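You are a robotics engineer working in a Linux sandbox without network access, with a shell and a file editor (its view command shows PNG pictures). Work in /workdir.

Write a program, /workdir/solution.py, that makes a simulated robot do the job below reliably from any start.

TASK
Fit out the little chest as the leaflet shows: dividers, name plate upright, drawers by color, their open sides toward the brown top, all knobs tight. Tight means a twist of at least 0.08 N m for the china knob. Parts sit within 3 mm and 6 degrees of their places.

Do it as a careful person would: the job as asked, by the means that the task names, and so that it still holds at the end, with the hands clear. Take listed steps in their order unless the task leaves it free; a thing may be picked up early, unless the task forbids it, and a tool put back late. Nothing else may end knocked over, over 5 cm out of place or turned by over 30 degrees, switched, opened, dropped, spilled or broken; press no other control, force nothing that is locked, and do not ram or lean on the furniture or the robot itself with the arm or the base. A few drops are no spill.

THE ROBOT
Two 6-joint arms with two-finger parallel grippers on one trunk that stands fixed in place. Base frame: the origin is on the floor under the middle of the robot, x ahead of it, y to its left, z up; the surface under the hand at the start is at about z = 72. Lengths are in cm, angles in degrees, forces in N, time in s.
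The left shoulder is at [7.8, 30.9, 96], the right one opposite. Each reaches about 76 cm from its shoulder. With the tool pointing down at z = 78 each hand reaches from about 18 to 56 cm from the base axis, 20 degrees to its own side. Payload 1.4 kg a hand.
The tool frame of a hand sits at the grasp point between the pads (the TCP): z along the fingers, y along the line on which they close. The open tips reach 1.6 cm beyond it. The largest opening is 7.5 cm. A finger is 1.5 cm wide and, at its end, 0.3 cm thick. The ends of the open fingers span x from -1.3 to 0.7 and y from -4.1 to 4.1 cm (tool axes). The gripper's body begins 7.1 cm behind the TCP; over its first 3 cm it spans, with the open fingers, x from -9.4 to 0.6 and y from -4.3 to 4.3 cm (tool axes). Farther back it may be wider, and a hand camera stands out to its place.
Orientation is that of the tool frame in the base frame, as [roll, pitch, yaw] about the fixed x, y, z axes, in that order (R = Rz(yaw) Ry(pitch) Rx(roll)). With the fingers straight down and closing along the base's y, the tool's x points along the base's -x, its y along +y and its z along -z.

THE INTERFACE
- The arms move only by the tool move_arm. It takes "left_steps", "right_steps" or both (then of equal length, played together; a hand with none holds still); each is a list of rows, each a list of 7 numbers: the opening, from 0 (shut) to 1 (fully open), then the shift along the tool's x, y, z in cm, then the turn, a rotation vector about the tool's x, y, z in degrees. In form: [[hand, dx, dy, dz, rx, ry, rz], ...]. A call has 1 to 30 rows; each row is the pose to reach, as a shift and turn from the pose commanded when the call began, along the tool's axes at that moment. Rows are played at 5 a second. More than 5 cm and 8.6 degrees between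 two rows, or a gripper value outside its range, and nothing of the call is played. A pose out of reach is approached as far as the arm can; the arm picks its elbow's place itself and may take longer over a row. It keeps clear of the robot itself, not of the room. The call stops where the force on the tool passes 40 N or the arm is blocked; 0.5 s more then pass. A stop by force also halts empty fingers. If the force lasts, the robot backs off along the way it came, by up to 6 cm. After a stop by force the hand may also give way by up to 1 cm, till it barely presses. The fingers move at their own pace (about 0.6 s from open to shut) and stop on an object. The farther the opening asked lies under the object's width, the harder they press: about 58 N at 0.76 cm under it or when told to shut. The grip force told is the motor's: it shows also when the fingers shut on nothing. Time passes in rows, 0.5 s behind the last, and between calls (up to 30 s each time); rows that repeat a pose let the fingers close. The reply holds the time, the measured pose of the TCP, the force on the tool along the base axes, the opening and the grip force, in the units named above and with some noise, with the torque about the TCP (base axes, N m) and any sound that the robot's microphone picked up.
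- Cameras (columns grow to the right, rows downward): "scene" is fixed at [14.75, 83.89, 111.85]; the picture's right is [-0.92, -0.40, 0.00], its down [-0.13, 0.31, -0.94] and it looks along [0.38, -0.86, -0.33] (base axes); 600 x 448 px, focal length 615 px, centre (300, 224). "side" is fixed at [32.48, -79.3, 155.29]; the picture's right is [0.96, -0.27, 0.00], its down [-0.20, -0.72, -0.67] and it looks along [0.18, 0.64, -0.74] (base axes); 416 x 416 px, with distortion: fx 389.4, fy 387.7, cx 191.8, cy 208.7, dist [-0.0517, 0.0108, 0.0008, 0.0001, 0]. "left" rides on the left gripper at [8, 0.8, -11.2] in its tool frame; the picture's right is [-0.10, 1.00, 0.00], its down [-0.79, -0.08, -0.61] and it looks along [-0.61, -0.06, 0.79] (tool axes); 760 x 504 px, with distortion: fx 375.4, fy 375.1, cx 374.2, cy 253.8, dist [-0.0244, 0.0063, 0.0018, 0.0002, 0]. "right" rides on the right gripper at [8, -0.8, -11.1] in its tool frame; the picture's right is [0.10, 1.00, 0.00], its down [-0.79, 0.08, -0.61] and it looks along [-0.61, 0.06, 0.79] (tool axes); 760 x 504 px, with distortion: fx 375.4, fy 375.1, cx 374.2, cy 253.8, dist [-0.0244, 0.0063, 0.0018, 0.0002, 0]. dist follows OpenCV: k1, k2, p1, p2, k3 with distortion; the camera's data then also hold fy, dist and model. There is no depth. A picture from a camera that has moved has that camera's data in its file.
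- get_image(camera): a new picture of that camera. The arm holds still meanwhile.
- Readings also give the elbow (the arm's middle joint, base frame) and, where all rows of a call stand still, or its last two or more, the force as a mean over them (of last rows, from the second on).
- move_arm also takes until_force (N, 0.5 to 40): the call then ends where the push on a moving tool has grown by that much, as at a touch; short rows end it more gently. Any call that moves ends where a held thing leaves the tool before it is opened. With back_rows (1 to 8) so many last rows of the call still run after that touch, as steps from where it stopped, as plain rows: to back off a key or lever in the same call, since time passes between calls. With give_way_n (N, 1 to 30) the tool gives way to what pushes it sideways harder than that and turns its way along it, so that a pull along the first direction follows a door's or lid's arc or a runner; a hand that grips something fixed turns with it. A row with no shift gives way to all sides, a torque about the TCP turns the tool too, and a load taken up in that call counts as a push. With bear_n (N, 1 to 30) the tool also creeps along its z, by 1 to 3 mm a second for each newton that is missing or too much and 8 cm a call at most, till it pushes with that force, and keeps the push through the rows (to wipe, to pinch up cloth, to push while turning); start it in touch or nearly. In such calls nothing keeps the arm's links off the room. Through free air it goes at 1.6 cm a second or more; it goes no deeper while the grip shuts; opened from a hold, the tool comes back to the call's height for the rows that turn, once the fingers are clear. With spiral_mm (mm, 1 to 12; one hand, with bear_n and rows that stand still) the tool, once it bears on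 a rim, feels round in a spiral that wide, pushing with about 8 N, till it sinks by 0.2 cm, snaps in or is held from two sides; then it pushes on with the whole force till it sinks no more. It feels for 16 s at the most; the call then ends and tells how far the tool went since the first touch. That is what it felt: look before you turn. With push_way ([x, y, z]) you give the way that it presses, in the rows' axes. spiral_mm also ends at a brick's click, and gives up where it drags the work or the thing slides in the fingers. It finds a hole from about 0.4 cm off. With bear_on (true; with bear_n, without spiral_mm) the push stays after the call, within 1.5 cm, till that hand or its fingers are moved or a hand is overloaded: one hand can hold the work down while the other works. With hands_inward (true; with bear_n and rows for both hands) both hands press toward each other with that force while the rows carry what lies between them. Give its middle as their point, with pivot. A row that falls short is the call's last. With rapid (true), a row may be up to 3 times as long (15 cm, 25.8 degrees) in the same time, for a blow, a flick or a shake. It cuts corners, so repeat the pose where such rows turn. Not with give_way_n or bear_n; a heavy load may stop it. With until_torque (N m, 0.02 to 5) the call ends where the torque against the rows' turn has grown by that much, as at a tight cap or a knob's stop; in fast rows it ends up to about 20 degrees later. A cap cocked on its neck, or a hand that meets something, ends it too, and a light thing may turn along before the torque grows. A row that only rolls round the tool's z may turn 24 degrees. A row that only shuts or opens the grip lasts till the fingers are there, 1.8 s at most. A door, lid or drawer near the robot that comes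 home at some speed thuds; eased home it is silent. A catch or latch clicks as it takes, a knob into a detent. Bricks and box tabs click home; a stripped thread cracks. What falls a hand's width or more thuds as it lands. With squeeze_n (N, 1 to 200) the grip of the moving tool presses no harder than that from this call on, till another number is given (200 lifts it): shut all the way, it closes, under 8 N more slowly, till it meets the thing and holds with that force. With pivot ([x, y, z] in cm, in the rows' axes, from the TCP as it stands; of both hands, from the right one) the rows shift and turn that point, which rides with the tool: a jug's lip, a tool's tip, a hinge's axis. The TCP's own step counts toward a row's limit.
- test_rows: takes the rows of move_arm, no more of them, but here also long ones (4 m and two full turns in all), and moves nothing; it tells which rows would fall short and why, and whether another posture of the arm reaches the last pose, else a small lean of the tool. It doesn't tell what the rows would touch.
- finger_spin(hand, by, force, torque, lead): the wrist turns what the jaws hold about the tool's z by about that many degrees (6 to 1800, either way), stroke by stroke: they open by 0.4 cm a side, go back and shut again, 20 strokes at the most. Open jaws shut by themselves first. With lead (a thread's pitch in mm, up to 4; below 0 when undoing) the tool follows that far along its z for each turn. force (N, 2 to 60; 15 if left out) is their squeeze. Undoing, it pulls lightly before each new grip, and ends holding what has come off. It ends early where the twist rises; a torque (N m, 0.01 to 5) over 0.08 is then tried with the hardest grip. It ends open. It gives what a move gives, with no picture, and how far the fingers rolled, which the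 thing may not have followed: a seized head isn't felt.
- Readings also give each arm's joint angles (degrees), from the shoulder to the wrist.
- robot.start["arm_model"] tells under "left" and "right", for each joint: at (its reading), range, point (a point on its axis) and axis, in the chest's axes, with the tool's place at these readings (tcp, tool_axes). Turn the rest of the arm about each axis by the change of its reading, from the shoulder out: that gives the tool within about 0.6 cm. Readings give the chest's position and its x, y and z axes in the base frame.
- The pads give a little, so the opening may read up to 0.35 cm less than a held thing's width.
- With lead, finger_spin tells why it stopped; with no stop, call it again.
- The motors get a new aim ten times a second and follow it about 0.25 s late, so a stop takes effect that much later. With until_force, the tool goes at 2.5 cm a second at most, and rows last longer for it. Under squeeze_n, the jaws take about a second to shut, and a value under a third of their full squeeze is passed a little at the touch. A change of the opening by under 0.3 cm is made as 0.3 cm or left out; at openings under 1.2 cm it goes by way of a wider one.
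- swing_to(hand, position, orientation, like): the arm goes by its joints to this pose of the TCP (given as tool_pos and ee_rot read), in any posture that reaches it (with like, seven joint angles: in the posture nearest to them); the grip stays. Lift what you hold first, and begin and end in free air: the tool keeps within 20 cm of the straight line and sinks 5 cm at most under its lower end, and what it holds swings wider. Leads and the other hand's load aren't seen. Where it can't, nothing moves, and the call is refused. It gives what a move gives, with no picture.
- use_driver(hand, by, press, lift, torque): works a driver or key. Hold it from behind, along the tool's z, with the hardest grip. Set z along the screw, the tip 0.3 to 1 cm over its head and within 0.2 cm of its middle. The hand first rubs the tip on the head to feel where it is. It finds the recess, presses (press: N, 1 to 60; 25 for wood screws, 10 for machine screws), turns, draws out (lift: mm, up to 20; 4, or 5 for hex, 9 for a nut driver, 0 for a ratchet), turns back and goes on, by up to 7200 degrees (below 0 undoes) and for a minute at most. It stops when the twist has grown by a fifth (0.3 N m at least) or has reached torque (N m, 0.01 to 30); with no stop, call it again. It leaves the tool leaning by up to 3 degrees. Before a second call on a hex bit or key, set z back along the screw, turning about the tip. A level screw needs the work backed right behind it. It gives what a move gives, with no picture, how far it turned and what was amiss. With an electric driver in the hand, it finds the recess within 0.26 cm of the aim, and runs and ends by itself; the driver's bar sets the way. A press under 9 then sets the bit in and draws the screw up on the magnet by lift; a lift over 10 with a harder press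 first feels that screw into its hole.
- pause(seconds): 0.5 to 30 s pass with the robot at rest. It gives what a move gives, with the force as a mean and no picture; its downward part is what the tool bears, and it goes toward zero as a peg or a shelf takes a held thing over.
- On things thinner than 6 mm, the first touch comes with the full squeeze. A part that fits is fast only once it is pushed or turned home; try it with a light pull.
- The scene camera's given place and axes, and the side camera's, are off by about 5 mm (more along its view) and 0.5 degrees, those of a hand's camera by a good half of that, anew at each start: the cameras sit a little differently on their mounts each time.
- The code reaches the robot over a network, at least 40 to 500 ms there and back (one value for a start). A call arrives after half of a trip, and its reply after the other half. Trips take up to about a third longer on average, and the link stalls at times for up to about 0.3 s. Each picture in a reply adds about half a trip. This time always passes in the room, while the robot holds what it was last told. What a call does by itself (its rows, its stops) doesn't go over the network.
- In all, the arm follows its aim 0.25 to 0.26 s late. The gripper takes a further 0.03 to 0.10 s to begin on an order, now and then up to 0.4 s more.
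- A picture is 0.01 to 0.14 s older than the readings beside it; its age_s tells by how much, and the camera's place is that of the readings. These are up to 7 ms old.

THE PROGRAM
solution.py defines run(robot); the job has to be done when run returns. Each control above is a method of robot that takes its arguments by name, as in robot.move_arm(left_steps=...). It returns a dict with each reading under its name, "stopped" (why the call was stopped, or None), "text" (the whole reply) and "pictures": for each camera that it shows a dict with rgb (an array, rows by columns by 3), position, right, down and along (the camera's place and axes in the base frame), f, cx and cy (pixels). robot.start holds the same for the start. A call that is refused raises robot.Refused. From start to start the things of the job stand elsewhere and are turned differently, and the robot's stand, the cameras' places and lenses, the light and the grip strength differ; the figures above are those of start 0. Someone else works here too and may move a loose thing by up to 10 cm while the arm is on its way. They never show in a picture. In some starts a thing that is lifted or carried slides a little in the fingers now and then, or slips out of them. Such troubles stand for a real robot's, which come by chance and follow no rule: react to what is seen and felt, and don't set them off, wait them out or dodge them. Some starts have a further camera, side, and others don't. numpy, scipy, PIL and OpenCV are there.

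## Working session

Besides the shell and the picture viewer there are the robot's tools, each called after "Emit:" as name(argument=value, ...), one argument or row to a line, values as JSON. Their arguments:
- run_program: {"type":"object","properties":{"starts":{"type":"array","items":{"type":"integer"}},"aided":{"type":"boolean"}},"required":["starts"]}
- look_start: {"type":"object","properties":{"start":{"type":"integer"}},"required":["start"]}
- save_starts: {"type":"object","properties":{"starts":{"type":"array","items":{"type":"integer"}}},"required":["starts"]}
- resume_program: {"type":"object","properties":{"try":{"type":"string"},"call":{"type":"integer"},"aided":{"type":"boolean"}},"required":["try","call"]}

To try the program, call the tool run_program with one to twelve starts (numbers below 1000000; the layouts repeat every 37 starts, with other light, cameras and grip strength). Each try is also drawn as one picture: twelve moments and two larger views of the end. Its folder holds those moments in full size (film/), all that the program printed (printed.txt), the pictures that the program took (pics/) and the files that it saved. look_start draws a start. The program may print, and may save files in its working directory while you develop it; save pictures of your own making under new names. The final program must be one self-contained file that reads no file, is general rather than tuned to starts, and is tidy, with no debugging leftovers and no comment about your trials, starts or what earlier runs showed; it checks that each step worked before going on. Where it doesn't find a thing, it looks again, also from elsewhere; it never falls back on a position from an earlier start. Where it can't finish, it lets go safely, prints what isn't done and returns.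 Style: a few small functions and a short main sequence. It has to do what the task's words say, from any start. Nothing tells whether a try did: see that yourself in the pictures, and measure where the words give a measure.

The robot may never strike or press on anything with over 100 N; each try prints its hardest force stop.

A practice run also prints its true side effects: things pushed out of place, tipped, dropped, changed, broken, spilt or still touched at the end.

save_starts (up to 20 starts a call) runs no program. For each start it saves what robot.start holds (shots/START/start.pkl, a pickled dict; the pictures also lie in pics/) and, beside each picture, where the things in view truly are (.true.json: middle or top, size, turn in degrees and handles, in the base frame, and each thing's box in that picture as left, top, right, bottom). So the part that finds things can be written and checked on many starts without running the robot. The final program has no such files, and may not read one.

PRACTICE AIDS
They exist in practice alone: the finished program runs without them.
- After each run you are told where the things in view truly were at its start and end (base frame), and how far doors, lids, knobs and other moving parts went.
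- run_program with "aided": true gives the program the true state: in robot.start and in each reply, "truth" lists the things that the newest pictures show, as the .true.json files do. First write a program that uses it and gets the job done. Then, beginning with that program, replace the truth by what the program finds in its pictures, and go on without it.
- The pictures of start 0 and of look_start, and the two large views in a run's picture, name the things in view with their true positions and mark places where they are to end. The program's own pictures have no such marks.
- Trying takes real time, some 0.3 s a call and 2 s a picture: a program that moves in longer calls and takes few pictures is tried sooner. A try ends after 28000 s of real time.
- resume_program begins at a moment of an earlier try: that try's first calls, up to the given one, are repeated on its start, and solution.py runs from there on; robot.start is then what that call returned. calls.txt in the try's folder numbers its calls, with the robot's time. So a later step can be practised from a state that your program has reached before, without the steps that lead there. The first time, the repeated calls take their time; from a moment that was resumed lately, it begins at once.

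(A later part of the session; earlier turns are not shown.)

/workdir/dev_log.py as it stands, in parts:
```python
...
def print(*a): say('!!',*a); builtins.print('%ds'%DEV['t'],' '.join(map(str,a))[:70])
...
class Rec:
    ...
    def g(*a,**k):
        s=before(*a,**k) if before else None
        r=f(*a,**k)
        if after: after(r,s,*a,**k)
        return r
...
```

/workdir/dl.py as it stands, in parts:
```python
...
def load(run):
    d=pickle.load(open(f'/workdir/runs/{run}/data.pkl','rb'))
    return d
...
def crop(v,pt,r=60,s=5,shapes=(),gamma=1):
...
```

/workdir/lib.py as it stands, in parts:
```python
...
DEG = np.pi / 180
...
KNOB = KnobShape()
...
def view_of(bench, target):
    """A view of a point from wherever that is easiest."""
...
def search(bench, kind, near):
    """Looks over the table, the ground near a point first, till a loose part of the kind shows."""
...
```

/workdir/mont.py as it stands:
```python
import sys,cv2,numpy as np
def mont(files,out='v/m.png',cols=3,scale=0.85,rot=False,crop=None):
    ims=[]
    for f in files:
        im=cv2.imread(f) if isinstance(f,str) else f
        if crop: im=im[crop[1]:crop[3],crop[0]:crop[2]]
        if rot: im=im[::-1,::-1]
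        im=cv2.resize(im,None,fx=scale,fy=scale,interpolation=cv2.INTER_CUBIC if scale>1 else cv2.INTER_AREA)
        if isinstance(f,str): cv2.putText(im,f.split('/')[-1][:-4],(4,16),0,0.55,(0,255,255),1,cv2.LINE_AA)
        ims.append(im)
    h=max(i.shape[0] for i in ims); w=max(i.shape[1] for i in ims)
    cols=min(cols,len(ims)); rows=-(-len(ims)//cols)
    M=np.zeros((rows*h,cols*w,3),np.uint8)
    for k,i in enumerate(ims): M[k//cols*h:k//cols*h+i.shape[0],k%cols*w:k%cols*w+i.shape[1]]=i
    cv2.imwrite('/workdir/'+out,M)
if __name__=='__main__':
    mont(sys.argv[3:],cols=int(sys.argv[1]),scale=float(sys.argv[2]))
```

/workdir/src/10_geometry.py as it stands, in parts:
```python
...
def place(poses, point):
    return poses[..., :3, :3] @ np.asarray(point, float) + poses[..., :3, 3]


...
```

```bash
cd /workdir; cat t10.py; cat > t16.py <<'E'
from c5 import *
import glob
A=[]
for r in sorted(glob.glob('runs/04[012]_start*'))+sorted(glob.glob('runs/038_start*')):
    d=load(r[5:])
    for e in d['log']:
        if e['aim'][3]>91*DEG: A.append(np.r_[e['joints'][[5,4,3]],e['aim'][3]]/DEG)
A=np.array(A); A=A[np.argsort(A[:,0])]
print(A[A[:,3]>93.5].round(1).tolist())
E
python t16.py
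```

```text
from c5 import *
d=load('040_start129'); b=bench_of(d,d['cps'][4]['parts']); b.arms=arms_of(d); p=b.loose(NAME_PLATE)[0]; seat=STEPS[2].jobs[0][1]
rng=np.random.default_rng(1); t=time.time(); print(chain(b,p,seat),time.time()-t)
for name,rest in (('flip',tipped('x',180,1)),('edge',tipped('x',90,1))):
    for k in range(4):
        xy=rng.uniform([28,-30],[42,-10]); p.pose=standing(*xy,b.level(np.r_[xy,0]),rng.uniform(0,6.28))@rest; print(name,xy,chain(b,p,seat))
[[-117.5, -16.0, 93.2, 102.0], [-117.0, -16.4, 93.5, 98.0], [-116.8, -16.9, 93.5, 97.8], [-116.8, -16.8, 93.2, 98.4], [-115.2, -11.7, 93.2, 95.8], [-115.1, -12.5, 93.5, 96.2], [-115.0, -11.8, 93.5, 96.2], [-114.6, -12.4, 93.2, 93.7], [-113.6, -12.1, 93.0, 96.4], [-113.3, -12.5, 93.1, 94.9], [-113.1, -12.5, 93.4, 94.0], [-113.0, -12.7, 93.3, 95.2], [-112.0, 0.9, 95.7, 95.9], [-111.9, 1.0, 95.5, 97.0], [-111.2, 1.2, 97.8, 97.0], [-111.2, 2.3, 93.8, 93.7], [-110.9, 0.6, 93.4, 93.7], [-106.8, -9.7, 93.4, 93.8], [-106.7, -11.4, 98.4, 98.2], [-106.6, -11.5, 96.9, 97.4], [-106.5, -13.8, 94.2, 93.9], [-106.2, -10.6, 95.6, 95.0], [-106.2, -10.6, 95.7, 96.1], [-106.1, -10.4, 97.0, 96.6], [-106.0, -13.9, 97.3, 97.9], [-106.0, -12.5, 94.8, 94.4], [-106.0, -10.5, 94.7, 94.8], [-106.0, -9.5, 94.0, 94.6], [-106.0, -12.7, 94.3, 94.5], [-106.0, -12.8, 96.1, 97.1], [-106.0, -9.8, 95.6, 95.5], [-106.0, -12.9, 101.0, 101.6], [-106.0, -13.2, 95.3, 96.2], [-105.9, -9.4, 94.1, 94.8], [-105.9, -9.6, 94.1, 94.9], [-105.9, -12.8, 96.5, 97.2], [-105.9, -12.7, 94.3, 94.8], [-105.9, -12.8, 94.9, 96.6], [-105.9, -12.7, 95.9, 96.8], [-105.9, -9.8, 95.1, 95.1], [-105.9, -9.5, 94.4, 94.8], [-105.9, -9.8, 95.4, 95.4], [-105.8, -9.4, 94.5, 94.7], [-105.8, -10.0, 94.9, 95.4], [-105.8, -9.6, 93.8, 95.0], [-105.8, -10.2, 95.2, 95.6], [-105.8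, -12.8, 93.7, 94.0], [-105.8, -9.3, 95.3, 95.2], [-105.8, -12.9, 96.2, 96.9], [-105.8, -9.5, 94.8, 95.0], [-105.8, -12.7, 94.0, 94.3], [-105.7, -9.4, 93.8, 94.6], [-105.7, -9.6, 95.1, 95.3], [-105.7, -9.3, 94.9, 95.1], [-105.7, -10.0, 95.3, 95.7], [-105.7, -9.4, 95.1, 95.1], [-105.7, -12.8, 94.2, 94.4], [-105.7, -9.4, 94.6, 95.4], [-105.7, -9.4, 94.7, 95.0], [-105.7, -9.7, 95.2, 95.4], [-105.7, -12.8, 94.7, 94.4], [-105.7, -12.9, 95.9, 96.9], [-105.7, -12.7, 94.5, 94.5], [-105.7, -10.0, 95.3, 95.6], [-105.7, -9.4, 94.0, 95.3], [-105.7, -12.8, 95.7, 97.1], [-105.6, -9.9, 94.8, 95.0], [-105.6, -9.5, 94.1, 94.9], [-105.6, -10.0, 94.7, 95.4], [-105.6, -9.5, 94.0, 94.8], [-105.6, -12.5, 94.4, 94.6], [-105.6, -9.9, 94.9, 95.3], [-105.6, -9.8, 95.0, 95.5], [-105.6, -9.6, 95.4, 95.6], [-105.6, -9.6, 94.6, 95.2], [-105.6, -9.3, 93.7, 94.1], [-105.6, -9.6, 94.2, 95.0], [-105.6, -10.0, 95.1, 95.6], [-105.6, -10.1, 94.6, 95.6], [-105.6, -12.7, 93.9, 93.6], [-105.6, -10.1, 94.8, 95.2], [-105.6, -13.0, 95.9, 97.0], [-105.6, -10.0, 94.2, 95.3], [-105.5, -9.6, 94.1, 94.9], [-105.5, -12.8, 94.9, 96.9], [-105.5, -9.7, 95.1, 95.4], [-105.5, -9.6, 95.4, 95.8], [-105.5, -9.4, 94.5, 95.2], [-105.5, -10.0, 94.9, 95.5], [-105.5, -12.7, 96.4, 97.1], [-105.5, -9.5, 96.0, 96.3], [-105.5, -9.6, 94.6, 94.8], [-105.5, -9.9, 96.0, 95.6], [-105.4, -9.5, 94.5, 95.1], [-105.4, -9.2, 97.3, 98.2], [-105.4, -10.0, 93.7, 93.8], [-105.4, -9.0, 99.0, 99.1], [-105.4, -12.6, 95.9, 97.0], [-105.3, -9.3, 94.4, 95.2], [-105.0, -8.4, 94.8, 95.2], [-104.3, 17.3, 92.9, 93.7], [-100.9, 2.6, 93.2, 94.1], [-92.4, -9.8, 93.9, 94.2], [-85.7, 0.8, 94.4, 95.1], [-83.5, -22.0, 99.0, 99.8], [-81.4, 0.1, 93.6, 94.0], [-81.0, -22.4, 92.6, 93.9], [-78.7, 0.4, 93.9, 95.5], [-78.4, 0.9, 93.6, 93.7], [-77.3, -9.9, 93.8, 94.4], [-61.6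, 0.3, 93.0, 93.8], [-60.5, -9.0, 94.0, 94.9], [-36.6, -6.7, 94.2, 95.0], [-31.8, 0.3, 94.6, 94.2], [-31.5, 6.8, 94.7, 95.0], [-31.5, 6.4, 94.6, 95.0], [-31.5, 6.4, 94.5, 95.0], [-31.4, 6.6, 94.2, 95.0], [-31.4, 6.6, 94.2, 95.0], [-31.3, 6.6, 95.1, 95.0], [-31.3, 6.7, 94.3, 95.0], [-31.3, 6.7, 94.9, 95.0], [-31.2, 6.6, 94.3, 95.0], [-31.2, 6.3, 94.8, 95.0], [-31.2, 6.6, 94.2, 95.0], [-31.1, 6.9, 94.5, 95.0], [-31.1, 6.7, 94.2, 95.0], [-31.1, 6.9, 94.5, 95.0], [-31.1, 6.7, 94.7, 95.0], [-31.1, 6.7, 95.5, 95.0], [-31.1, 6.4, 95.1, 95.0], [-31.0, 6.6, 94.5, 95.0], [-31.0, 6.7, 94.1, 95.0], [-31.0, 6.8, 94.6, 95.0], [-31.0, 6.6, 94.8, 95.0], [-31.0, 6.7, 94.6, 95.0], [-31.0, 6.4, 94.5, 95.0], [-31.0, 6.6, 94.3, 95.0], [-31.0, 6.6, 94.4, 95.0], [-30.9, 6.6, 94.4, 95.0], [-30.9, 6.6, 94.5, 95.0], [-30.9, 6.6, 94.5, 95.0], [-30.9, 6.6, 95.2, 95.0], [-30.9, 6.5, 94.6, 95.0], [-30.8, 6.7, 94.6, 95.0], [-30.8, 6.6, 94.2, 95.0], [-30.8, 6.7, 94.2, 95.0], [-30.8, 6.7, 95.0, 95.0], [-30.7, 6.5, 94.4, 95.0], [-30.7, 6.7, 94.2, 95.0], [-30.7, 6.7, 94.6, 95.0], [-30.5, 6.6, 94.6, 95.0], [-26.1, 2.7, 94.0, 93.6], [-25.5, 5.3, 94.2, 94.2], [-25.4, 5.4, 95.2, 94.2], [-25.3, 5.0, 94.4, 94.2], [-25.3, 5.1, 94.2, 94.2], [-25.3, 5.0, 94.3, 94.2], [-25.3, 5.2, 94.1, 94.2], [-25.2, 5.3, 94.6, 94.2], [-25.2, 4.9, 94.2, 94.2], [-25.2, 5.2, 94.1, 94.2], [-25.1, 5.1, 94.5, 94.2], [-25.1, 5.1, 94.9, 94.2], [-25.1, 5.1, 94.4, 94.2], [-25.1, 5.0, 94.4, 94.2], [-25.1, 5.1, 94.5, 94.2], [-25.1, 5.2, 94.5, 94.2], [-25.1, 5.4, 94.2, 94.2], [-25.0, 5.1, 94.7, 94.2], [-25.0, 5.2, 94.8, 94.2], [-25.0, 4.9, 94.6, 94.2], [-25.0, 5.2, 95.0, 94.2], [-25.0, 5.2, 94.9, 94.2], [-25.0, 5.1, 94.4, 94.2], [-25.0, 5.1, 94.0, 94.2], [-24.9, 5.2, 95.0, 94.2], [-24.9, 4.7, 93.8, 94.2], [-24.9, 5.1, 93.6, 94.2], [-24.9, 5.1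, 94.1, 94.2], [-24.9, 5.3, 94.6, 94.2], [-24.8, 4.9, 95.2, 94.2], [-24.8, 5.4, 94.3, 94.2], [-24.7, 4.9, 94.9, 94.2], [-24.7, 5.2, 94.5, 94.2], [-24.7, 5.3, 94.7, 94.2], [-24.7, 5.2, 94.7, 94.2], [-24.7, 5.0, 94.5, 94.2], [-24.7, 5.3, 94.6, 94.2], [-24.5, 5.1, 94.8, 94.2], [-24.4, 5.2, 94.8, 94.2], [-23.7, 2.2, 95.4, 95.4], [-23.4, 2.4, 94.9, 95.4], [-23.4, 2.5, 95.7, 95.4], [-23.4, 2.6, 95.1, 95.4], [-23.3, 2.2, 95.5, 95.4], [-23.3, 2.5, 95.0, 95.4], [-23.3, 2.5, 95.9, 95.4], [-23.3, 2.5, 95.2, 95.4], [-23.3, 2.5, 94.4, 95.4], [-23.3, 2.3, 95.1, 95.4], [-23.3, 2.5, 95.1, 95.4], [-23.3, 2.5, 94.8, 95.4], [-23.3, 2.5, 95.1, 95.4], [-23.2, 2.3, 94.9, 95.4], [-23.2, 2.4, 95.5, 95.4], [-23.2, 2.4, 95.2, 95.4], [-23.2, 2.5, 95.4, 95.4], [-23.2, 2.5, 94.7, 95.4], [-23.2, 2.3, 95.7, 95.4], [-23.2, 2.4, 95.3, 95.4], [-23.1, 2.5, 94.8, 95.4], [-23.1, 2.6, 95.2, 95.4], [-23.1, 2.3, 95.6, 95.4], [-23.1, 2.4, 95.2, 95.4], [-23.1, 2.5, 94.8, 95.4], [-23.1, 2.3, 95.0, 95.4], [-23.0, 2.7, 94.8, 95.4], [-23.0, 2.5, 95.0, 95.4], [-23.0, 2.3, 94.6, 95.4], [-23.0, 2.5, 95.5, 95.4], [-23.0, 2.1, 95.3, 95.4], [-22.9, 2.5, 94.9, 95.4], [-22.9, 2.6, 95.3, 95.4], [-22.9, 2.4, 95.3, 95.4], [-22.9, 2.7, 95.4, 95.4], [-22.8, 2.7, 95.2, 95.4], [-22.8, 2.4, 96.4, 95.4], [-22.7, 2.6, 95.7, 95.4], [-22.6, -0.5, 94.7, 95.5], [-22.6, -0.4, 95.5, 95.5], [-22.6, -0.4, 94.8, 95.5], [-22.5, -0.7, 94.5, 95.5], [-22.5, -0.4, 95.0, 95.5], [-22.5, -0.5, 95.1, 95.5], [-22.5, -0.5, 94.8, 95.5], [-22.4, -0.6, 95.2, 95.5], [-22.4, -0.4, 94.7, 95.5], [-22.4, -0.5, 95.3, 95.5], [-22.4, -0.5, 95.1, 95.5], [-22.4, -0.4, 95.2, 95.5], [-22.3, -0.5, 95.7, 95.5], [-22.3, -0.5, 94.8, 95.5], [-22.3, -0.2, 95.5, 95.5], [-22.3, -0.6, 94.7, 95.5], [-22.2, -0.4, 95.6, 95.5], [-22.2, -0.4, 95.6, 95.5], [-22.2, -0.5, 95.1, 95.5],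 [-22.2, -0.4, 95.5, 95.5], [-22.2, -0.6, 95.3, 95.5], [-22.2, -0.3, 95.3, 95.5], [-22.2, -0.6, 95.0, 95.5], [-22.1, -0.2, 95.7, 95.5], [-22.1, -0.3, 95.5, 95.5], [-22.1, -0.4, 94.6, 95.5], [-22.1, -0.2, 95.3, 95.5], [-22.1, -0.5, 95.3, 95.5], [-22.1, -0.2, 94.8, 95.5], [-22.0, -0.3, 95.2, 95.5], [-22.0, -0.4, 94.6, 95.5], [-22.0, -0.4, 95.2, 95.5], [-22.0, -0.3, 95.0, 95.5], [-21.9, -0.5, 94.9, 95.5], [-21.9, -0.5, 94.8, 95.5], [-21.9, -0.4, 95.2, 95.5], [-21.9, -0.5, 95.2, 95.5], [-21.9, -0.4, 95.6, 95.5], [-18.6, -1.4, 93.9, 94.9], [-12.5, 1.7, 94.8, 95.0], [-4.0, 0.4, 95.1, 95.0], [5.6, -2.4, 94.9, 96.1], [8.0, 0.4, 93.1, 94.1], [18.1, -26.9, 93.2, 94.0], [22.0, 0.6, 95.5, 95.5], [22.1, 0.3, 95.1, 95.5], [22.1, 0.5, 95.2, 95.5], [22.1, 0.6, 95.0, 95.5], [22.2, 0.4, 95.1, 95.5], [22.2, 0.3, 95.2, 95.5], [22.2, -20.2, 93.9, 94.4], [22.2, 0.5, 94.4, 95.5], [22.2, 0.3, 94.9, 95.5], [22.2, 0.4, 95.2, 95.5], [22.2, 0.4, 94.8, 95.5], [22.2, 0.4, 95.6, 95.5], [22.3, 0.3, 95.0, 95.5], [22.3, 0.7, 94.5, 95.5], [22.3, 0.5, 95.3, 95.5], [22.3, 0.4, 95.4, 95.5], [22.3, 0.4, 95.2, 95.5], [22.3, 0.5, 95.0, 95.5], [22.4, 0.5, 95.7, 95.5], [22.4, 0.4, 95.5, 95.5], [22.4, 0.5, 94.6, 95.5], [22.4, 0.4, 94.8, 95.5], [22.4, 0.5, 95.2, 95.5], [22.4, 0.5, 95.3, 95.5], [22.4, 0.4, 95.1, 95.5], [22.4, 0.4, 94.7, 95.5], [22.4, 0.7, 95.4, 95.5], [22.4, 0.4, 94.4, 95.5], [22.4, 0.5, 95.2, 95.5], [22.5, 0.5, 95.7, 95.5], [22.5, 0.5, 94.9, 95.5], [22.5, 0.5, 95.9, 95.5], [22.5, 0.6, 95.0, 95.5], [22.5, 0.5, 95.1, 95.5], [22.5, 0.4, 95.2, 95.5], [22.5, 0.4, 94.6, 95.5], [22.5, 0.4, 95.6, 95.5], [22.7, 0.5, 95.7, 95.5], [22.8, 0.4, 95.1, 95.5], [22.9, -2.6, 95.9, 95.4], [22.9, -2.4, 95.2, 95.4], [22.9, -2.6, 94.8, 95.4], [22.9, -2.3, 95.1, 95.4], [22.9, -2.5, 95.3, 95.4], [22.9, -2.4, 94.8, 95.4],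 [23.0, -2.7, 95.7, 95.4], [23.0, -2.4, 95.8, 95.4], [23.0, -2.4, 95.9, 95.4], [23.0, -2.3, 95.7, 95.4], [23.0, -2.4, 95.4, 95.4], [23.0, -2.6, 95.2, 95.4], [23.1, -2.6, 95.1, 95.4], [23.1, -2.6, 95.2, 95.4], [23.1, -2.4, 95.3, 95.4], [23.1, -2.5, 94.6, 95.4], [23.1, -2.4, 95.3, 95.4], [23.2, -2.5, 94.7, 95.4], [23.2, -2.4, 95.2, 95.4], [23.2, -2.5, 95.1, 95.4], [23.2, -2.5, 94.8, 95.4], [23.2, -2.4, 95.3, 95.4], [23.2, -2.6, 95.3, 95.4], [23.2, -2.3, 95.3, 95.4], [23.2, -2.7, 95.5, 95.4], [23.2, -2.3, 95.2, 95.4], [23.2, -2.6, 94.5, 95.4], [23.3, -2.5, 95.0, 95.4], [23.3, -2.3, 94.9, 95.4], [23.3, -2.4, 95.0, 95.4], [23.3, -2.7, 95.3, 95.4], [23.3, -2.5, 95.4, 95.4], [23.3, -2.4, 94.8, 95.4], [23.3, -2.4, 94.6, 95.4], [23.4, -2.4, 95.6, 95.4], [23.5, -2.3, 94.5, 95.4], [23.6, -2.5, 95.4, 95.4], [23.6, -2.5, 95.4, 95.4], [24.3, -5.0, 93.8, 94.2], [24.3, -5.1, 94.7, 94.2], [24.4, -5.0, 94.5, 94.2], [24.5, -5.2, 94.4, 94.2], [24.5, -5.2, 94.2, 94.2], [24.5, -5.2, 94.6, 94.2], [24.5, -5.1, 94.3, 94.2], [24.6, -5.0, 94.5, 94.2], [24.7, -5.1, 94.5, 94.2], [24.8, -5.0, 94.6, 94.2], [24.8, -5.0, 94.2, 94.2], [24.9, -5.1, 94.2, 94.2], [24.9, -4.9, 94.2, 94.2], [24.9, -5.0, 94.6, 94.2], [24.9, -5.1, 94.3, 94.2], [24.9, -5.3, 94.4, 94.2], [24.9, -5.2, 94.8, 94.2], [24.9, -5.1, 94.6, 94.2], [24.9, -4.8, 94.9, 94.2], [25.0, -5.2, 93.7, 94.2], [25.0, -5.1, 94.7, 94.2], [25.0, -5.2, 94.8, 94.2], [25.0, -5.2, 94.7, 94.2], [25.0, -4.9, 94.4, 94.2], [25.0, -5.1, 94.8, 94.2], [25.1, -5.0, 94.5, 94.2], [25.1, -5.3, 93.9, 94.2], [25.1, -5.1, 94.5, 94.2], [25.1, -4.9, 94.6, 94.2], [25.1, -5.2, 94.7, 94.2], [25.2, -5.4, 94.0, 94.2], [25.2, -5.3, 94.1, 94.2], [25.2, -5.1, 94.4, 94.2], [25.3, -5.0, 94.9, 94.2], [25.3, -5.1, 94.3, 94.2], [25.3, -5.2, 94.4, 94.2], [25.4, -5.0, 94.7, 94.2], [25.6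, -5.2, 94.4, 94.2], [30.6, -6.7, 94.2, 95.0], [30.6, -6.4, 96.0, 95.0], [30.8, -6.6, 94.8, 95.0], [30.8, -6.7, 94.2, 95.0], [30.8, -6.7, 95.0, 95.0], [30.8, -6.5, 94.5, 95.0], [30.8, -6.8, 94.4, 95.0], [30.9, -6.6, 94.7, 95.0], [30.9, -6.7, 94.4, 95.0], [30.9, -6.6, 95.0, 95.0], [30.9, -6.4, 94.8, 95.0], [30.9, -6.7, 94.4, 95.0], [30.9, -6.5, 94.1, 95.0], [31.0, -6.6, 93.6, 95.0], [31.0, -6.6, 95.5, 95.0], [31.0, -6.3, 94.4, 95.0], [31.0, -6.6, 94.4, 95.0], [31.0, -6.7, 94.3, 95.0], [31.1, -6.7, 94.2, 95.0], [31.1, -6.5, 94.7, 95.0], [31.1, -6.5, 94.8, 95.0], [31.1, -6.8, 94.5, 95.0], [31.1, -6.7, 93.7, 95.0], [31.1, -6.8, 95.0, 95.0], [31.2, -6.7, 94.7, 95.0], [31.2, -6.5, 95.2, 95.0], [31.2, -6.4, 94.5, 95.0], [31.2, -6.6, 94.1, 95.0], [31.2, -6.7, 94.3, 95.0], [31.2, -6.4, 94.5, 95.0], [31.2, -6.5, 94.3, 95.0], [31.3, -6.7, 94.6, 95.0], [31.3, -6.5, 94.4, 95.0], [31.4, -6.8, 94.4, 95.0], [31.5, -6.6, 94.6, 95.0], [31.5, -6.8, 94.7, 95.0], [31.5, -6.8, 94.8, 95.0], [31.7, -6.7, 94.6, 95.0], [41.9, 0.6, 93.3, 93.5], [43.8, 0.1, 95.0, 94.1], [48.2, 1.0, 92.4, 93.6], [51.3, 9.5, 95.1, 95.4], [52.2, -33.0, 93.1, 93.7], [57.1, 3.3, 95.1, 94.6], [57.5, 3.6, 94.5, 94.3], [62.9, 1.9, 96.0, 96.2], [65.5, 32.0, 92.6, 93.7], [71.8, 4.5, 94.7, 95.8], [80.0, 0.4, 94.3, 95.1], [82.6, -12.7, 94.7, 95.2], [87.8, -14.8, 93.6, 93.8], [88.1, -14.7, 93.7, 93.9], [88.3, 31.3, 92.8, 93.5], [90.8, -0.7, 94.2, 94.1], [94.2, 11.8, 94.0, 95.0], [97.8, 44.6, 100.4, 101.4], [103.0, 0.2, 96.6, 97.4], [103.1, 0.7, 92.8, 94.1], [105.0, -15.3, 94.2, 94.9], [108.2, 27.9, 94.8, 94.7], [108.3, -1.1, 93.6, 93.9], [111.2, 1.3, 93.8, 93.6]]
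```

```bash
cd /workdir; for s in 148 155 160 162; do echo == $s; grep -B42 "knob: it doesn't go in" runs/042_start$s/log.txt | grep -v front | cut -c1-150 | head -34; done
```

```text
== 148
1056/2170s    #263 off [-0.69 -0.06  3.35 -0.41  0.66 -0.62] cq0.97 [0.  0.2 0.2] q[0.45 0.67] [ 0.2  0.  -0.1  0.   0.4  0. ] 
1058/2176s    #264 off [ 0.06  0.23  2.45  0.37  0.06 -0.05] cq0.97 [-0.1 -0.1 -0.1] q[0.42 0.68] [ 0.2  0.  -0.1  0.   0.4  0. ] 
1061/2187s    #265 off [ 0.23  0.04  0.65 -0.11 -0.13 -0.18] cq0.96 [ 0.1 -0.  -0. ]  
1063/2190s    #266 off [ 0.   -0.06  2.5   0.29 -0.09  0.11] cq0.97 [-0.  -0.  -0.1]  
1063/2190s   HEIGHT #266 teal drawer 0.03 
1066/2192s    #267 off [ 0.   -0.01  2.39  0.27 -0.09  0.11] cq0.97 [0.  0.  0.1] q[0.4  0.63] [ 0.2  0.  -0.1  0.   0.4  0. ] 
1068/2199s    #268 off [ 0.03 -0.    2.65  0.15 -0.02 -0.02] cq0.97 [-0.1  0.   0. ] q[0.42 0.62] [ 0.2  0.  -0.1  0.   0.4  0. ] 
1071/2210s    #269 off [ 0.01 -0.2   0.63 -0.32 -0.03 -0.06] cq0.97 [ 0.1 -0.   0. ]  
1073/2213s    #270 off [-0.09 -0.18  2.75 -0.09  0.15  0.17] cq0.97 [-0.1 -0.  -0.1]  
1073/2213s   HEIGHT #270 teal drawer 0.05 
1076/2216s    #271 off [0.03 0.31 2.25 0.46 0.05 0.16] cq0.97 [0.1 0.1 0.1] q[0.37 0.69] [ 0.2  0.  -0.1  0.   0.4  0. ] 
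1078/2222s    #272 off [ 0.33  0.27  2.6  -0.04  0.06  0.09] cq0.97 [-0.1 -0.1 -0.1] q[0.42 0.65] [ 0.2  0.  -0.1  0.   0.4  0. ] 
1081/2233s    #273 off [ 0.42  0.64  0.41  0.39 -0.27 -0.26] cq0.96 [ 0.1 -0.   0.1]  
1083/2236s    #274 off [-0.06  0.04  2.57  0.14  0.1  -0.06] cq0.97 [-0.1  0.1  0.1]  
1083/2236s   HEIGHT #274 teal drawer 0.04 
1086/2238s    #275 off [-0.09 -0.41  2.93 -0.4   0.19 -0.06] cq0.97 [-0.1 -0.  -0. ] q[0.4  0.64] [ 0.2  0.  -0.1  0.   0.4  0. ] 
1088/2245s    #276 off [-0.26 -0.26  2.48  0.19  0.06 -0.16] cq0.97 [-0.   0.1  0.1] q[0.41 0.67] [ 0.2  0.  -0.1  0.   0.4  0. ] 
1091/2256s    #277 off [-0.25 -0.44  0.62 -0.2  -0.09 -0.05] cq0.97 [ 0.1 -0.  -0. ]  
1093/2259s    #278 off [-0.14  0.08  2.74  0.19  0.29  0.01] cq0.97 [-0.   0.  -0.1]  
1093/2259s   HEIGHT #278 teal drawer 0.05 
1096/2262s    #279 off [-0.16 -0.02  2.74  0.03  0.26 -0.14] cq0.97 [0.  0.1 0.1] q[0.42 0.68] [ 0.2  0.  -0.1  0.   0.4  0. ] 
1098/2268s    #280 off [ 0.33 -0.09  2.56  0.12  0.1   0.21] cq0.97 [-0.  -0.1 -0.1] q[0.41 0.68] [ 0.2  0.  -0.1  0.   0.4  0. ] 
1101/2279s    #281 off [ 0.44 -0.75  0.41 -0.62 -0.19  0.12] cq0.97 [-0. -0.  0.]  
1103/2282s    #282 off [ 0.   -0.36  2.96 -0.17  0.13  0.33] cq0.97 [-0.  -0.1 -0.2]  
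1103/2282s   HEIGHT #282 teal drawer 0.01 
1106/2284s    #283 off [-0.08  0.08  2.43  0.43  0.01  0.26] cq0.97 [ 0.  -0.1 -0.1] q[0.42 0.66] [ 0.2  0.  -0.1  0.   0.4  0. ] 
1108/2291s    #284 off [-0.63  0.36  2.64  0.1   0.09 -0.49] cq0.97 [0.  0.2 0.3] q[0.45 0.66] [ 0.2  0.  -0.1  0.   0.4  0. ] 
1111/2302s    #285 off [-0.09  0.4   0.63 -0.24 -0.13 -0.17] cq0.96 [ 0.  -0.   0.1]  
1113/2305s    #286 off [ 0.04 -0.17  2.65  0.13  0.26  0.25] cq0.97 [-0.1 -0.  -0.1]  
1113/2305s   HEIGHT #286 teal drawer 0.02 
1114/2307s !! knob: it doesn't go in
== 155
818/1821s    #209 off [-0.59  0.16  3.38 -0.14  0.49 -0.54] cq0.77 [ 0.  -0.5  0.1] q[0.53 0.56] [-0.  0.  0. -0. -0. -0.] 
820/1828s    #210 off [0.12 0.01 2.49 0.31 0.03 0.14] cq0.76 [ 0.   0.1 -0.2] q[0.47 0.55] [-0.  0.  0. -0. -0. -0.] 
823/1840s    #211 off [ 0.1  -0.12  0.63 -0.12  0.14  0.  ] cq0.73 [-0.1 -0.  -0.1]  
825/1844s    #212 off [ 0.   -0.11  2.76 -0.13  0.    0.12] cq0.75 [-0. -0.  0.]  
825/1844s   HEIGHT #212 pink drawer 0.12 
828/1846s    #213 off [-0.08 -0.16  2.77 -0.13  0.01  0.12] cq0.75 [-0.   0.  -0.1] q[0.48 0.55] [-0.  0.  0. -0. -0. -0.] 
830/1853s    #214 off [ 0.02  0.08  2.66  0.16 -0.17  0.05] cq0.75 [0.1 0.  0. ] q[0.42 0.56] [-0.  0.  0. -0. -0. -0.] 
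833/1865s    #215 off [ 0.05 -0.17  0.66 -0.49 -0.01 -0.28] cq0.73 [-0.  0.  0.]  
835/1869s    #216 off [-0.06  0.01  2.59 -0.07 -0.1   0.07] cq0.75 [-0.  -0.  -0.1]  
835/1869s   HEIGHT #216 pink drawer 0.15 
838/1872s    #217 off [ 0.05  0.39  2.18  0.44 -0.28  0.05] cq0.76 [ 0.1 -0.1  0.2] q[0.48 0.53] [-0.  0.  0. -0. -0. -0.] 
840/1878s    #218 off [ 0.17  0.12  2.74 -0.3   0.27 -0.14] cq0.74 [-0. -0. -0.] q[0.46 0.53] [-0.  0.  0. -0. -0. -0.] 
843/1890s    #219 off [ 0.67  0.72  0.35  0.53 -0.6  -0.12] cq0.73 [-0.1  0.1 -0. ]  
845/1894s    #220 off [ 0.06 -0.05  2.44  0.37  0.07  0.36] cq0.75 [ 0.   0.1 -0.2]  
845/1894s   HEIGHT #220 pink drawer 0.11 
848/1896s    #221 off [-0.01 -0.17  2.68  0.03  0.07  0.17] cq0.75 [-0.   0.  -0.1] q[0.46 0.54] [-0.  0.  0. -0. -0. -0.] 
850/1903s    #222 off [-0.33 -0.14  2.37  0.33 -0.14 -0.32] cq0.77 [ 0.1 -0.   0.2] q[0.47 0.51] [-0.  0.  0. -0. -0. -0.] 
853/1915s    #223 off [-0.37 -0.4   0.66 -0.39 -0.27 -0.04] cq0.73 [-0.  -0.   0.1]  
855/1919s    #224 off [-0.04  0.07  2.61  0.13 -0.16  0.23] cq0.77 [ 0.   0.  -0.1]  
855/1919s   HEIGHT #224 pink drawer 0.15 
858/1922s    #225 off [-0.1   0.03  2.6   0.27  0.02  0.13] cq0.77 [ 0.1 -0.1  0.1] q[0.45 0.57] [-0.  0.  0. -0. -0. -0.] 
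860/1928s    #226 off [ 0.3  -0.33  2.8  -0.05  0.17  0.19] cq0.72 [-0.1  0.1 -0.2] q[0.49 0.5 ] [-0.  0.  0. -0. -0. -0.] 
863/1940s    #227 off [ 0.39 -0.64  0.55 -0.77 -0.41 -0.03] cq0.67 [-0.   0.1  0.1]  
865/1948s    #228 off [ 0.09  0.05  2.64  0.28 -0.01  0.31] cq0.75 [ 0.  -0.  -0.1]  
865/1948s   HEIGHT #228 pink drawer 0.09 
868/1951s    #229 off [ 0.16  0.19  2.41  0.58 -0.15  0.4 ] cq0.75 [-0.1  0.1 -0.1] q[0.46 0.46] [-0.  0.  0. -0. -0. -0.] 
870/1957s    #230 off [-0.35  0.33  2.55  0.15 -0.1  -0.06] cq0.76 [ 0.1 -0.1  0.2] q[0.48 0.51] [-0.  0.  0. -0. -0. -0.] 
873/1969s    #231 off [-0.2   0.52  0.63 -0.21 -0.07 -0.06] cq0.72 [-0.  0.  0.]  
875/1973s    #232 off [-0.02  0.01  2.62  0.37 -0.05  0.1 ] cq0.76 [ 0. -0. -0.]  
875/1973s   HEIGHT #232 pink drawer 0.15 
876/1975s !! knob: it doesn't go in
== 160
739/1390s    #198 off [-0.36  0.12  2.97 -0.68 -1.16 -0.81] cq0.64 [ 0.2 -0.2  0.2] q[0.75] [-0.   0.  -0.   0.1 -0.7  0. ] 
741/1396s    #199 off [ 0.1  -0.04  2.38  0.41  0.91  0.19] cq0.68 [-0.1  0.  -0.2] q[0.7] [-0.1 -0.   0.  -0.3  0.2  0. ] 
744/1406s    #200 off [ 0.26  0.06  0.86 -0.01 -0.35 -0.09] cq0.62 [-0.  -0.1 -0.1]  
746/1410s    #201 off [ 0.   -0.12  2.59 -0.09  0.08  0.13] cq0.68 [0.  0.1 0.1]  
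746/1410s   HEIGHT #201 green drawer 0.12 
749/1412s    #202 off [-0.02 -0.11  2.64 -0.5  -0.74  0.09] cq0.67 [0.1 0.  0.1] q[0.68 0.69] [-0.   0.  -0.   0.1 -0.7 -0. ] 
751/1419s    #203 off [0.17 0.11 2.57 0.56 1.01 0.15] cq0.69 [-0.1  0.  -0.1] q[0.71] [-0.1 -0.   0.  -0.3  0.3  0. ] 
754/1429s    #204 off [-0.02 -0.    0.86  0.07  0.03  0.04] cq0.63 [ 0.1 -0.1 -0. ]  
756/1433s    #205 off [ 0.02 -0.03  2.57 -0.11  0.09  0.02] cq0.67 [-0.   0.1  0. ]  
756/1433s   HEIGHT #205 green drawer 0.06 
759/1435s    #206 off [ 0.06  0.24  2.47  0.03 -1.12 -0.06] cq0.66 [ 0.1 -0.   0.1] q[0.69] [-0.   0.  -0.   0.  -0.6  0. ] 
761/1440s    #207 off [0.47 0.26 2.55 0.31 0.66 0.52] cq0.69 [-0.1  0.  -0. ] q[0.64 0.66] [-0.1 -0.   0.  -0.2  0.2  0. ] 
764/1452s    #208 off [ 0.37  0.08  0.88  0.16  0.19 -0.04] cq0.68 [-0.1 -0.  -0.2]  
766/1455s    #209 off [-0.09 -0.16  2.65 -0.48 -0.04  0.05] cq0.69 [-0.  0.  0.]  
766/1455s   HEIGHT #209 green drawer 0.11 
769/1458s    #210 off [-0.14 -0.19  2.76 -1.04 -0.87  0.02] cq0.68 [-0.   0.  -0.1] q[0.68] [-0.   0.  -0.   0.3 -0.7 -0. ] 
771/1463s    #211 off [-0.34 -0.27  2.59 -0.09 -0.38 -0.16] cq0.70 [0.1 0.  0. ] q[0.74] [ 0.   0.  -0.   0.3 -1.1 -0. ] 
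774/1474s    #212 off [-0.42 -0.11  1.01  0.18  0.13 -0.41] cq0.64 [ 0.1 -0.1  0.2]  
776/1477s    #213 off [-0.08  0.05  2.56 -0.16  0.24 -0.07] cq0.68 [-0.1  0.1 -0.2]  
776/1477s   HEIGHT #213 green drawer 0.04 
779/1479s    #214 off [-0.1  -0.14  2.63  0.07  1.53 -0.04] cq0.69 [0.2 0.1 0.1] q[0.7] [-0.1 -0.   0.  -0.1  0.1  0. ] 
781/1485s    #215 off [ 0.27 -0.27  2.5  -0.13  0.16  0.01] cq0.68 [-0.1 -0.  -0. ] q[0.66 0.68] [-0.1 -0.   0.  -0.   0.2  0. ] 
784/1497s    #216 off [ 0.29 -0.28  0.95 -0.08  0.32 -0.29] cq0.65 [ 0.1 -0.1  0.1]  
786/1500s    #217 off [-0.02 -0.17  2.61 -0.01  0.05  0.06] cq0.69 [-0.2  0.1 -0.2]  
786/1500s   HEIGHT #217 green drawer 0.11 
789/1502s    #218 off [-0.14 -0.07  2.61 -0.11 -0.78 -0.04] cq0.67 [-0.  -0.1 -0. ] q[0.67 0.69] [-0.  -0.  -0.   0.1 -0.6  0. ] 
791/1508s    #219 off [-0.3   0.36  2.49  0.19  0.95 -0.01] cq0.66 [0.1 0.1 0.1] q[0.68 0.67] [-0.1 -0.  -0.  -0.   0.2  0. ] 
794/1520s    #220 off [ 0.09  0.09  0.92  0.17  0.18 -0.09] cq0.67 [-0.1 -0.1 -0.1]  
796/1523s    #221 off [-0.09 -0.08  2.63 -0.35 -0.02  0.07] cq0.67 [ 0.1  0.  -0.1]  
796/1523s   HEIGHT #221 green drawer 0.07 
797/1525s !! knob: it doesn't go in
--
1068/2162s    #275 off [-0.25 -0.13  3.02  0.13  0.67 -0.12] cq0.83 [ 0.1 -0.1 -0.2] q[0.73] [-0.1  0.  -0.1 -0.2  0.7  0. ] 
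1070/2168s    #276 off [ 0.04  0.11  2.45 -0.17 -0.03  0.05] cq0.83 [0.1 0.  0.2] q[0.74] [-0.1  0.  -0.1 -0.1  0.7  0. ] 
== 162
601/1117s    #168 off [-0.12 -0.    2.98  0.21  0.58  0.15] cq0.97 [ 0.1 -0.  -0.1] q[0.64 0.67] [-0.2 -0.  -0.1 -0.3 -0.   0. ] 
603/1124s    #169 off [ 0.24  0.13  2.28 -0.25 -0.52 -0.2 ] cq0.96 [ 0. -0.  0.] q[0.72] [-0.3 -0.   0.1  0.3 -0.3 -0. ] 
606/1135s    #170 off [ 0.01  0.06  0.77 -0.23  0.17 -0.11] cq0.91 [0.1 0.1 0.1]  
608/1138s    #171 off [-0.02  0.05  2.46  0.4   0.04  0.15] cq0.93 [-0.1 -0.1 -0.1]  
608/1138s   HEIGHT #171 red drawer 0.15 
611/1141s    #172 off [-0.01 -0.05  2.41  0.11 -0.11  0.15] cq0.90 [-0.  -0.  -0.1] q[0.69] [-0.3 -0.   0.1  0.4 -0.5 -0. ] 
613/1146s    #173 off [-0.25 -0.01  2.71  0.76  0.34 -0.02] cq0.93 [0.  0.1 0.2] q[0.71] [-0.1 -0.  -0.2 -0.3 -0.2  0. ] 
616/1157s    #174 off [ 0.04  0.09  0.95  0.04  0.07 -0.31] cq0.93 [0.1 0.  0. ]  
618/1161s    #175 off [ 0.03  0.04  2.45  0.5  -0.1   0.02] cq0.94 [-0.1 -0.1 -0.2]  
618/1161s   HEIGHT #175 red drawer 0.16 
621/1163s    #176 off [ 0.1   0.19  2.43  0.33 -0.3  -0.12] cq0.94 [0.  0.1 0.2] q[0.69] [-0.1  0.  -0.2 -0.1 -0.4  0. ] 
623/1169s    #177 off [0.27 0.38 2.51 0.45 0.21 0.35] cq0.92 [-0.1 -0.  -0.1] q[0.67 0.66] [-0.1 -0.  -0.2 -0.3 -0.3  0. ] 
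626/1181s    #178 off [ 0.25  0.15  0.91 -0.34  0.37 -0.33] cq0.93 [0.1 0.  0.1]  
628/1184s    #179 off [ 0.04 -0.01  2.49  0.44 -0.07 -0.14] cq0.95 [-0.1 -0.1 -0.1]  
628/1184s   HEIGHT #179 red drawer 0.14 
631/1187s    #180 off [ 0.08  0.02  2.32 -0.17 -0.02 -0.15] cq0.95 [-0.1 -0.  -0.1] q[0.74] [-0.2 -0.   0.1  0.2 -0.3 -0. ] 
633/1193s    #181 off [-0.29 -0.29  2.54 -0.03 -0.27 -0.1 ] cq0.92 [-0.  0.  0.] q[0.76] [-0.3 -0.   0.1  0.4 -0.5 -0. ] 
636/1204s    #182 off [-0.07 -0.03  0.71  0.18  0.27 -0.33] cq0.94 [0.1 0.  0.1]  
638/1207s    #183 off [ 0.04  0.04  2.43  0.39  0.1  -0.04] cq0.96 [-0.1 -0.  -0.1]  
638/1207s   HEIGHT #183 red drawer 0.15 
641/1210s    #184 off [-0.13 -0.07  2.65  0.64  0.35  0.01] cq0.93 [0.1 0.1 0.1] q[0.7] [-0.1 -0.  -0.2 -0.2 -0.4  0. ] 
643/1215s    #185 off [ 0.59 -0.18  2.18 -0.11  0.25 -0.22] cq0.95 [-0.1 -0.  -0.1] q[0.64 0.68] [-0.3 -0.   0.1  0.4  0.  -0. ] 
646/1227s    #186 off [ 0.52 -0.39  0.65 -0.25 -0.07 -0.14] cq0.87 [ 0.  -0.1 -0. ]  
648/1231s    #187 off [ 0.01 -0.19  2.6   0.07  0.01  0.18] cq0.93 [-0.  -0.  -0.1]  
648/1231s   HEIGHT #187 red drawer 0.13 
651/1233s    #188 off [-0.2  -0.02  2.64  0.22 -0.51  0.09] cq0.93 [-0.1 -0.1 -0.1] q[0.74] [-0.3 -0.   0.1  0.2 -0.4 -0. ] 
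653/1239s    #189 off [-0.38  0.32  2.6  -0.07 -0.02 -0.02] cq0.94 [0.1 0.1 0.1] q[0.72] [-0.3 -0.   0.1  0.4 -0.6 -0. ] 
656/1250s    #190 off [-0.15  0.19  0.75 -0.3  -0.15 -0.3 ] cq0.96 [0.1 0.1 0.2]  
658/1253s    #191 off [-0.05 -0.16  2.62  0.17  0.35 -0.02] cq0.89 [-0. -0. -0.]  
658/1253s   HEIGHT #191 red drawer 0.13 
659/1255s !! knob: it doesn't go in
```

```bash
cd /workdir; cat > t17.py <<'E'
from c5 import *
from mont import mont
import glob,re
for r in sorted(glob.glob('runs/042_start*')):
    d=load(r[5:]); print(r[5:],[(d['arms'][h][0][:6]/DEG).round(1).tolist() for h in ('right','left')])
    L=open(r+'/log.txt').read(); out=[]
    for blk in re.split(r'\d+/\d+s CP \d+ ',L)[1:]:
        if blk.startswith('knob'):
            ls=blk.split('\n'); z=[re.search(r'off \[([^\]]*)',ls[i-2])[1].split()[2] for i,l in enumerate(ls) if 'HEIGHT' in l]
            pl=[l for l in ls if 'LOCATE' in l]; g=re.findall(r'held.*gap (\S+)',blk)
            out.append('%s:%s g%s'%('>'.join(re.search(r' l(\d+)',p)[1] for p in pl),','.join(z),g[-1:] and g[-1]))
    print('   ',' | '.join(out))
ims=[]
for s,idx in ((148,[264,265]),(155,[210,211]),(160,[199,204]),(162,[169,170])):
    d=load('042_start%d'%s)
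    for i in idx:
        e=d['log'][i]; v=view_of(d,e); ims.append(crop(v,place(v.tool,(0,0,2)),55,4,[(KNOB,p) for n,p in e['fits'] if n=='KNOB']))
mont(ims,cols=4,scale=1)
E
python t17.py
```

```text
042_start148 [[-0.4, 0.1, -0.8, 3.5, -1.9, 3.6], [0.6, 0.1, -0.5, 2.2, 2.2, 4.1]]
    0:0.63 g2.19 | 0:0.84 g2.17 | 0:0.64 g2.16 | 0:0.7 g2.16 | 0:0.65,0.63,0.41,0.62,0.41,0.63 g2.13 | 0:0.58 g2.19 | 178>70>0:0.73 g2.19
042_start149 [[-0.3, 0.1, -1.6, 7.2, -1.1, 2.2], [0.3, 0.2, -0.9, 1.6, 0.6, -5.0]]
    
042_start150 [[-0.2, 0.1, -1.2, 0.5, -0.6, 0.4], [0.6, 0.4, -1.0, 3.3, 2.1, -3.3]]
    0:0.65 g2.21 | 0:0.62 g2.14 | 0:0.64 g2.18 | 0>0:0.57 g2.18 | 0:0.64 g2.18 | 0:0.97,0.65 g2.14
042_start153 [[-0.1, -0.3, -1.0, -4.2, -1.4, 3.0], [0.2, 0.2, -0.5, 1.2, -0.2, 2.2]]
    0:0.65 g2.16 | 0>0:0.44 g2.2 | 0>0:0.7 g2.2 | 0:0.65 g2.2 | 0:0.62 g2.16 | 0:0.92,0.64 g2.16
042_start154 [[-0.2, 0.3, -0.1, 2.3, -1.2, -0.4], [0.3, -0.4, -0.7, 4.4, 2.2, -3.5]]
    0:0.62 g2.2 | 0:1.04,0.83 g2.2 | 0>0>0:0.96,0.68 g2.17 | 0:0.56 g2.2 | 0>0>0:0.62 g2.2 | 0>0>0:0.67 g2.2
042_start155 [[0.1, 0.0, -0.7, -1.8, 1.0, -0.9], [-0.1, -0.2, -0.1, -2.6, -1.3, -1.1]]
    0:1.02,0.47 g2.2 | 0:0.62 g2.16 | 0:0.6 g2.2 | 0:0.63,0.66,0.35,0.66,0.55,0.63 g2.16 | 0:0.59 g2.16 | 0>0:0.63 g2.2 | 178>70>71>0:1.01,0.77 g2.16
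042_start158 [[-0.4, -0.1, -0.8, -1.8, -2.4, -2.1], [-0.3, 0.1, -0.5, 2.1, -2.2, -0.4]]
    0>0:0.93,0.64 g2.17 | 0:0.71 g2.14 | 0:0.52 g2.14 | 0:0.62 g2.2 | 0:0.68 g2.14 | 0:0.59 g2.14
042_start160 [[0.4, 0.5, -1.2, 3.9, 1.4, -0.9], [0.0, 0.5, -0.6, -0.2, -0.4, -5.9]]
    0:0.63 g2.2 | 179: g[] | 0:0.86,0.86,0.88,1.01,0.95,0.92 g2.16 | 0:0.6 g2.16 | 0:0.66 g2.16 | 70>0:0.92,0.87,0.93,0.84,0.94,0.85 g2.18 | 0:0.68 g2.16 | 177>69>0:0.62 g2.2 | 0:0.58 g2.17
042_start161 [[0.3, -0.0, -0.7, -0.6, 1.3, 2.3], [-0.2, -0.1, -0.0, -0.4, -1.3, -0.6]]
    0:0.7 g2.18 | 0:0.71 g2.15 | 0:0.74 g2.18 | 0:0.72 g2.15 | 0:0.68 g2.15 | 0:0.55 g2.15
042_start162 [[0.0, -0.0, -0.2, 0.2, 1.2, 3.2], [0.2, 0.2, -0.4, 1.2, 0.5, 4.8]]
    179>68>0:0.77,0.95,0.91,0.71,0.65,0.75 g2.16 | 0:0.63 g2.14 | 0>0:0.59 g2.16 | 0:0.67 g2.14 | 0:0.55 g2.11 | 0:0.95,0.74 g2.16 | 0:0.89,0.53 g2.14
```

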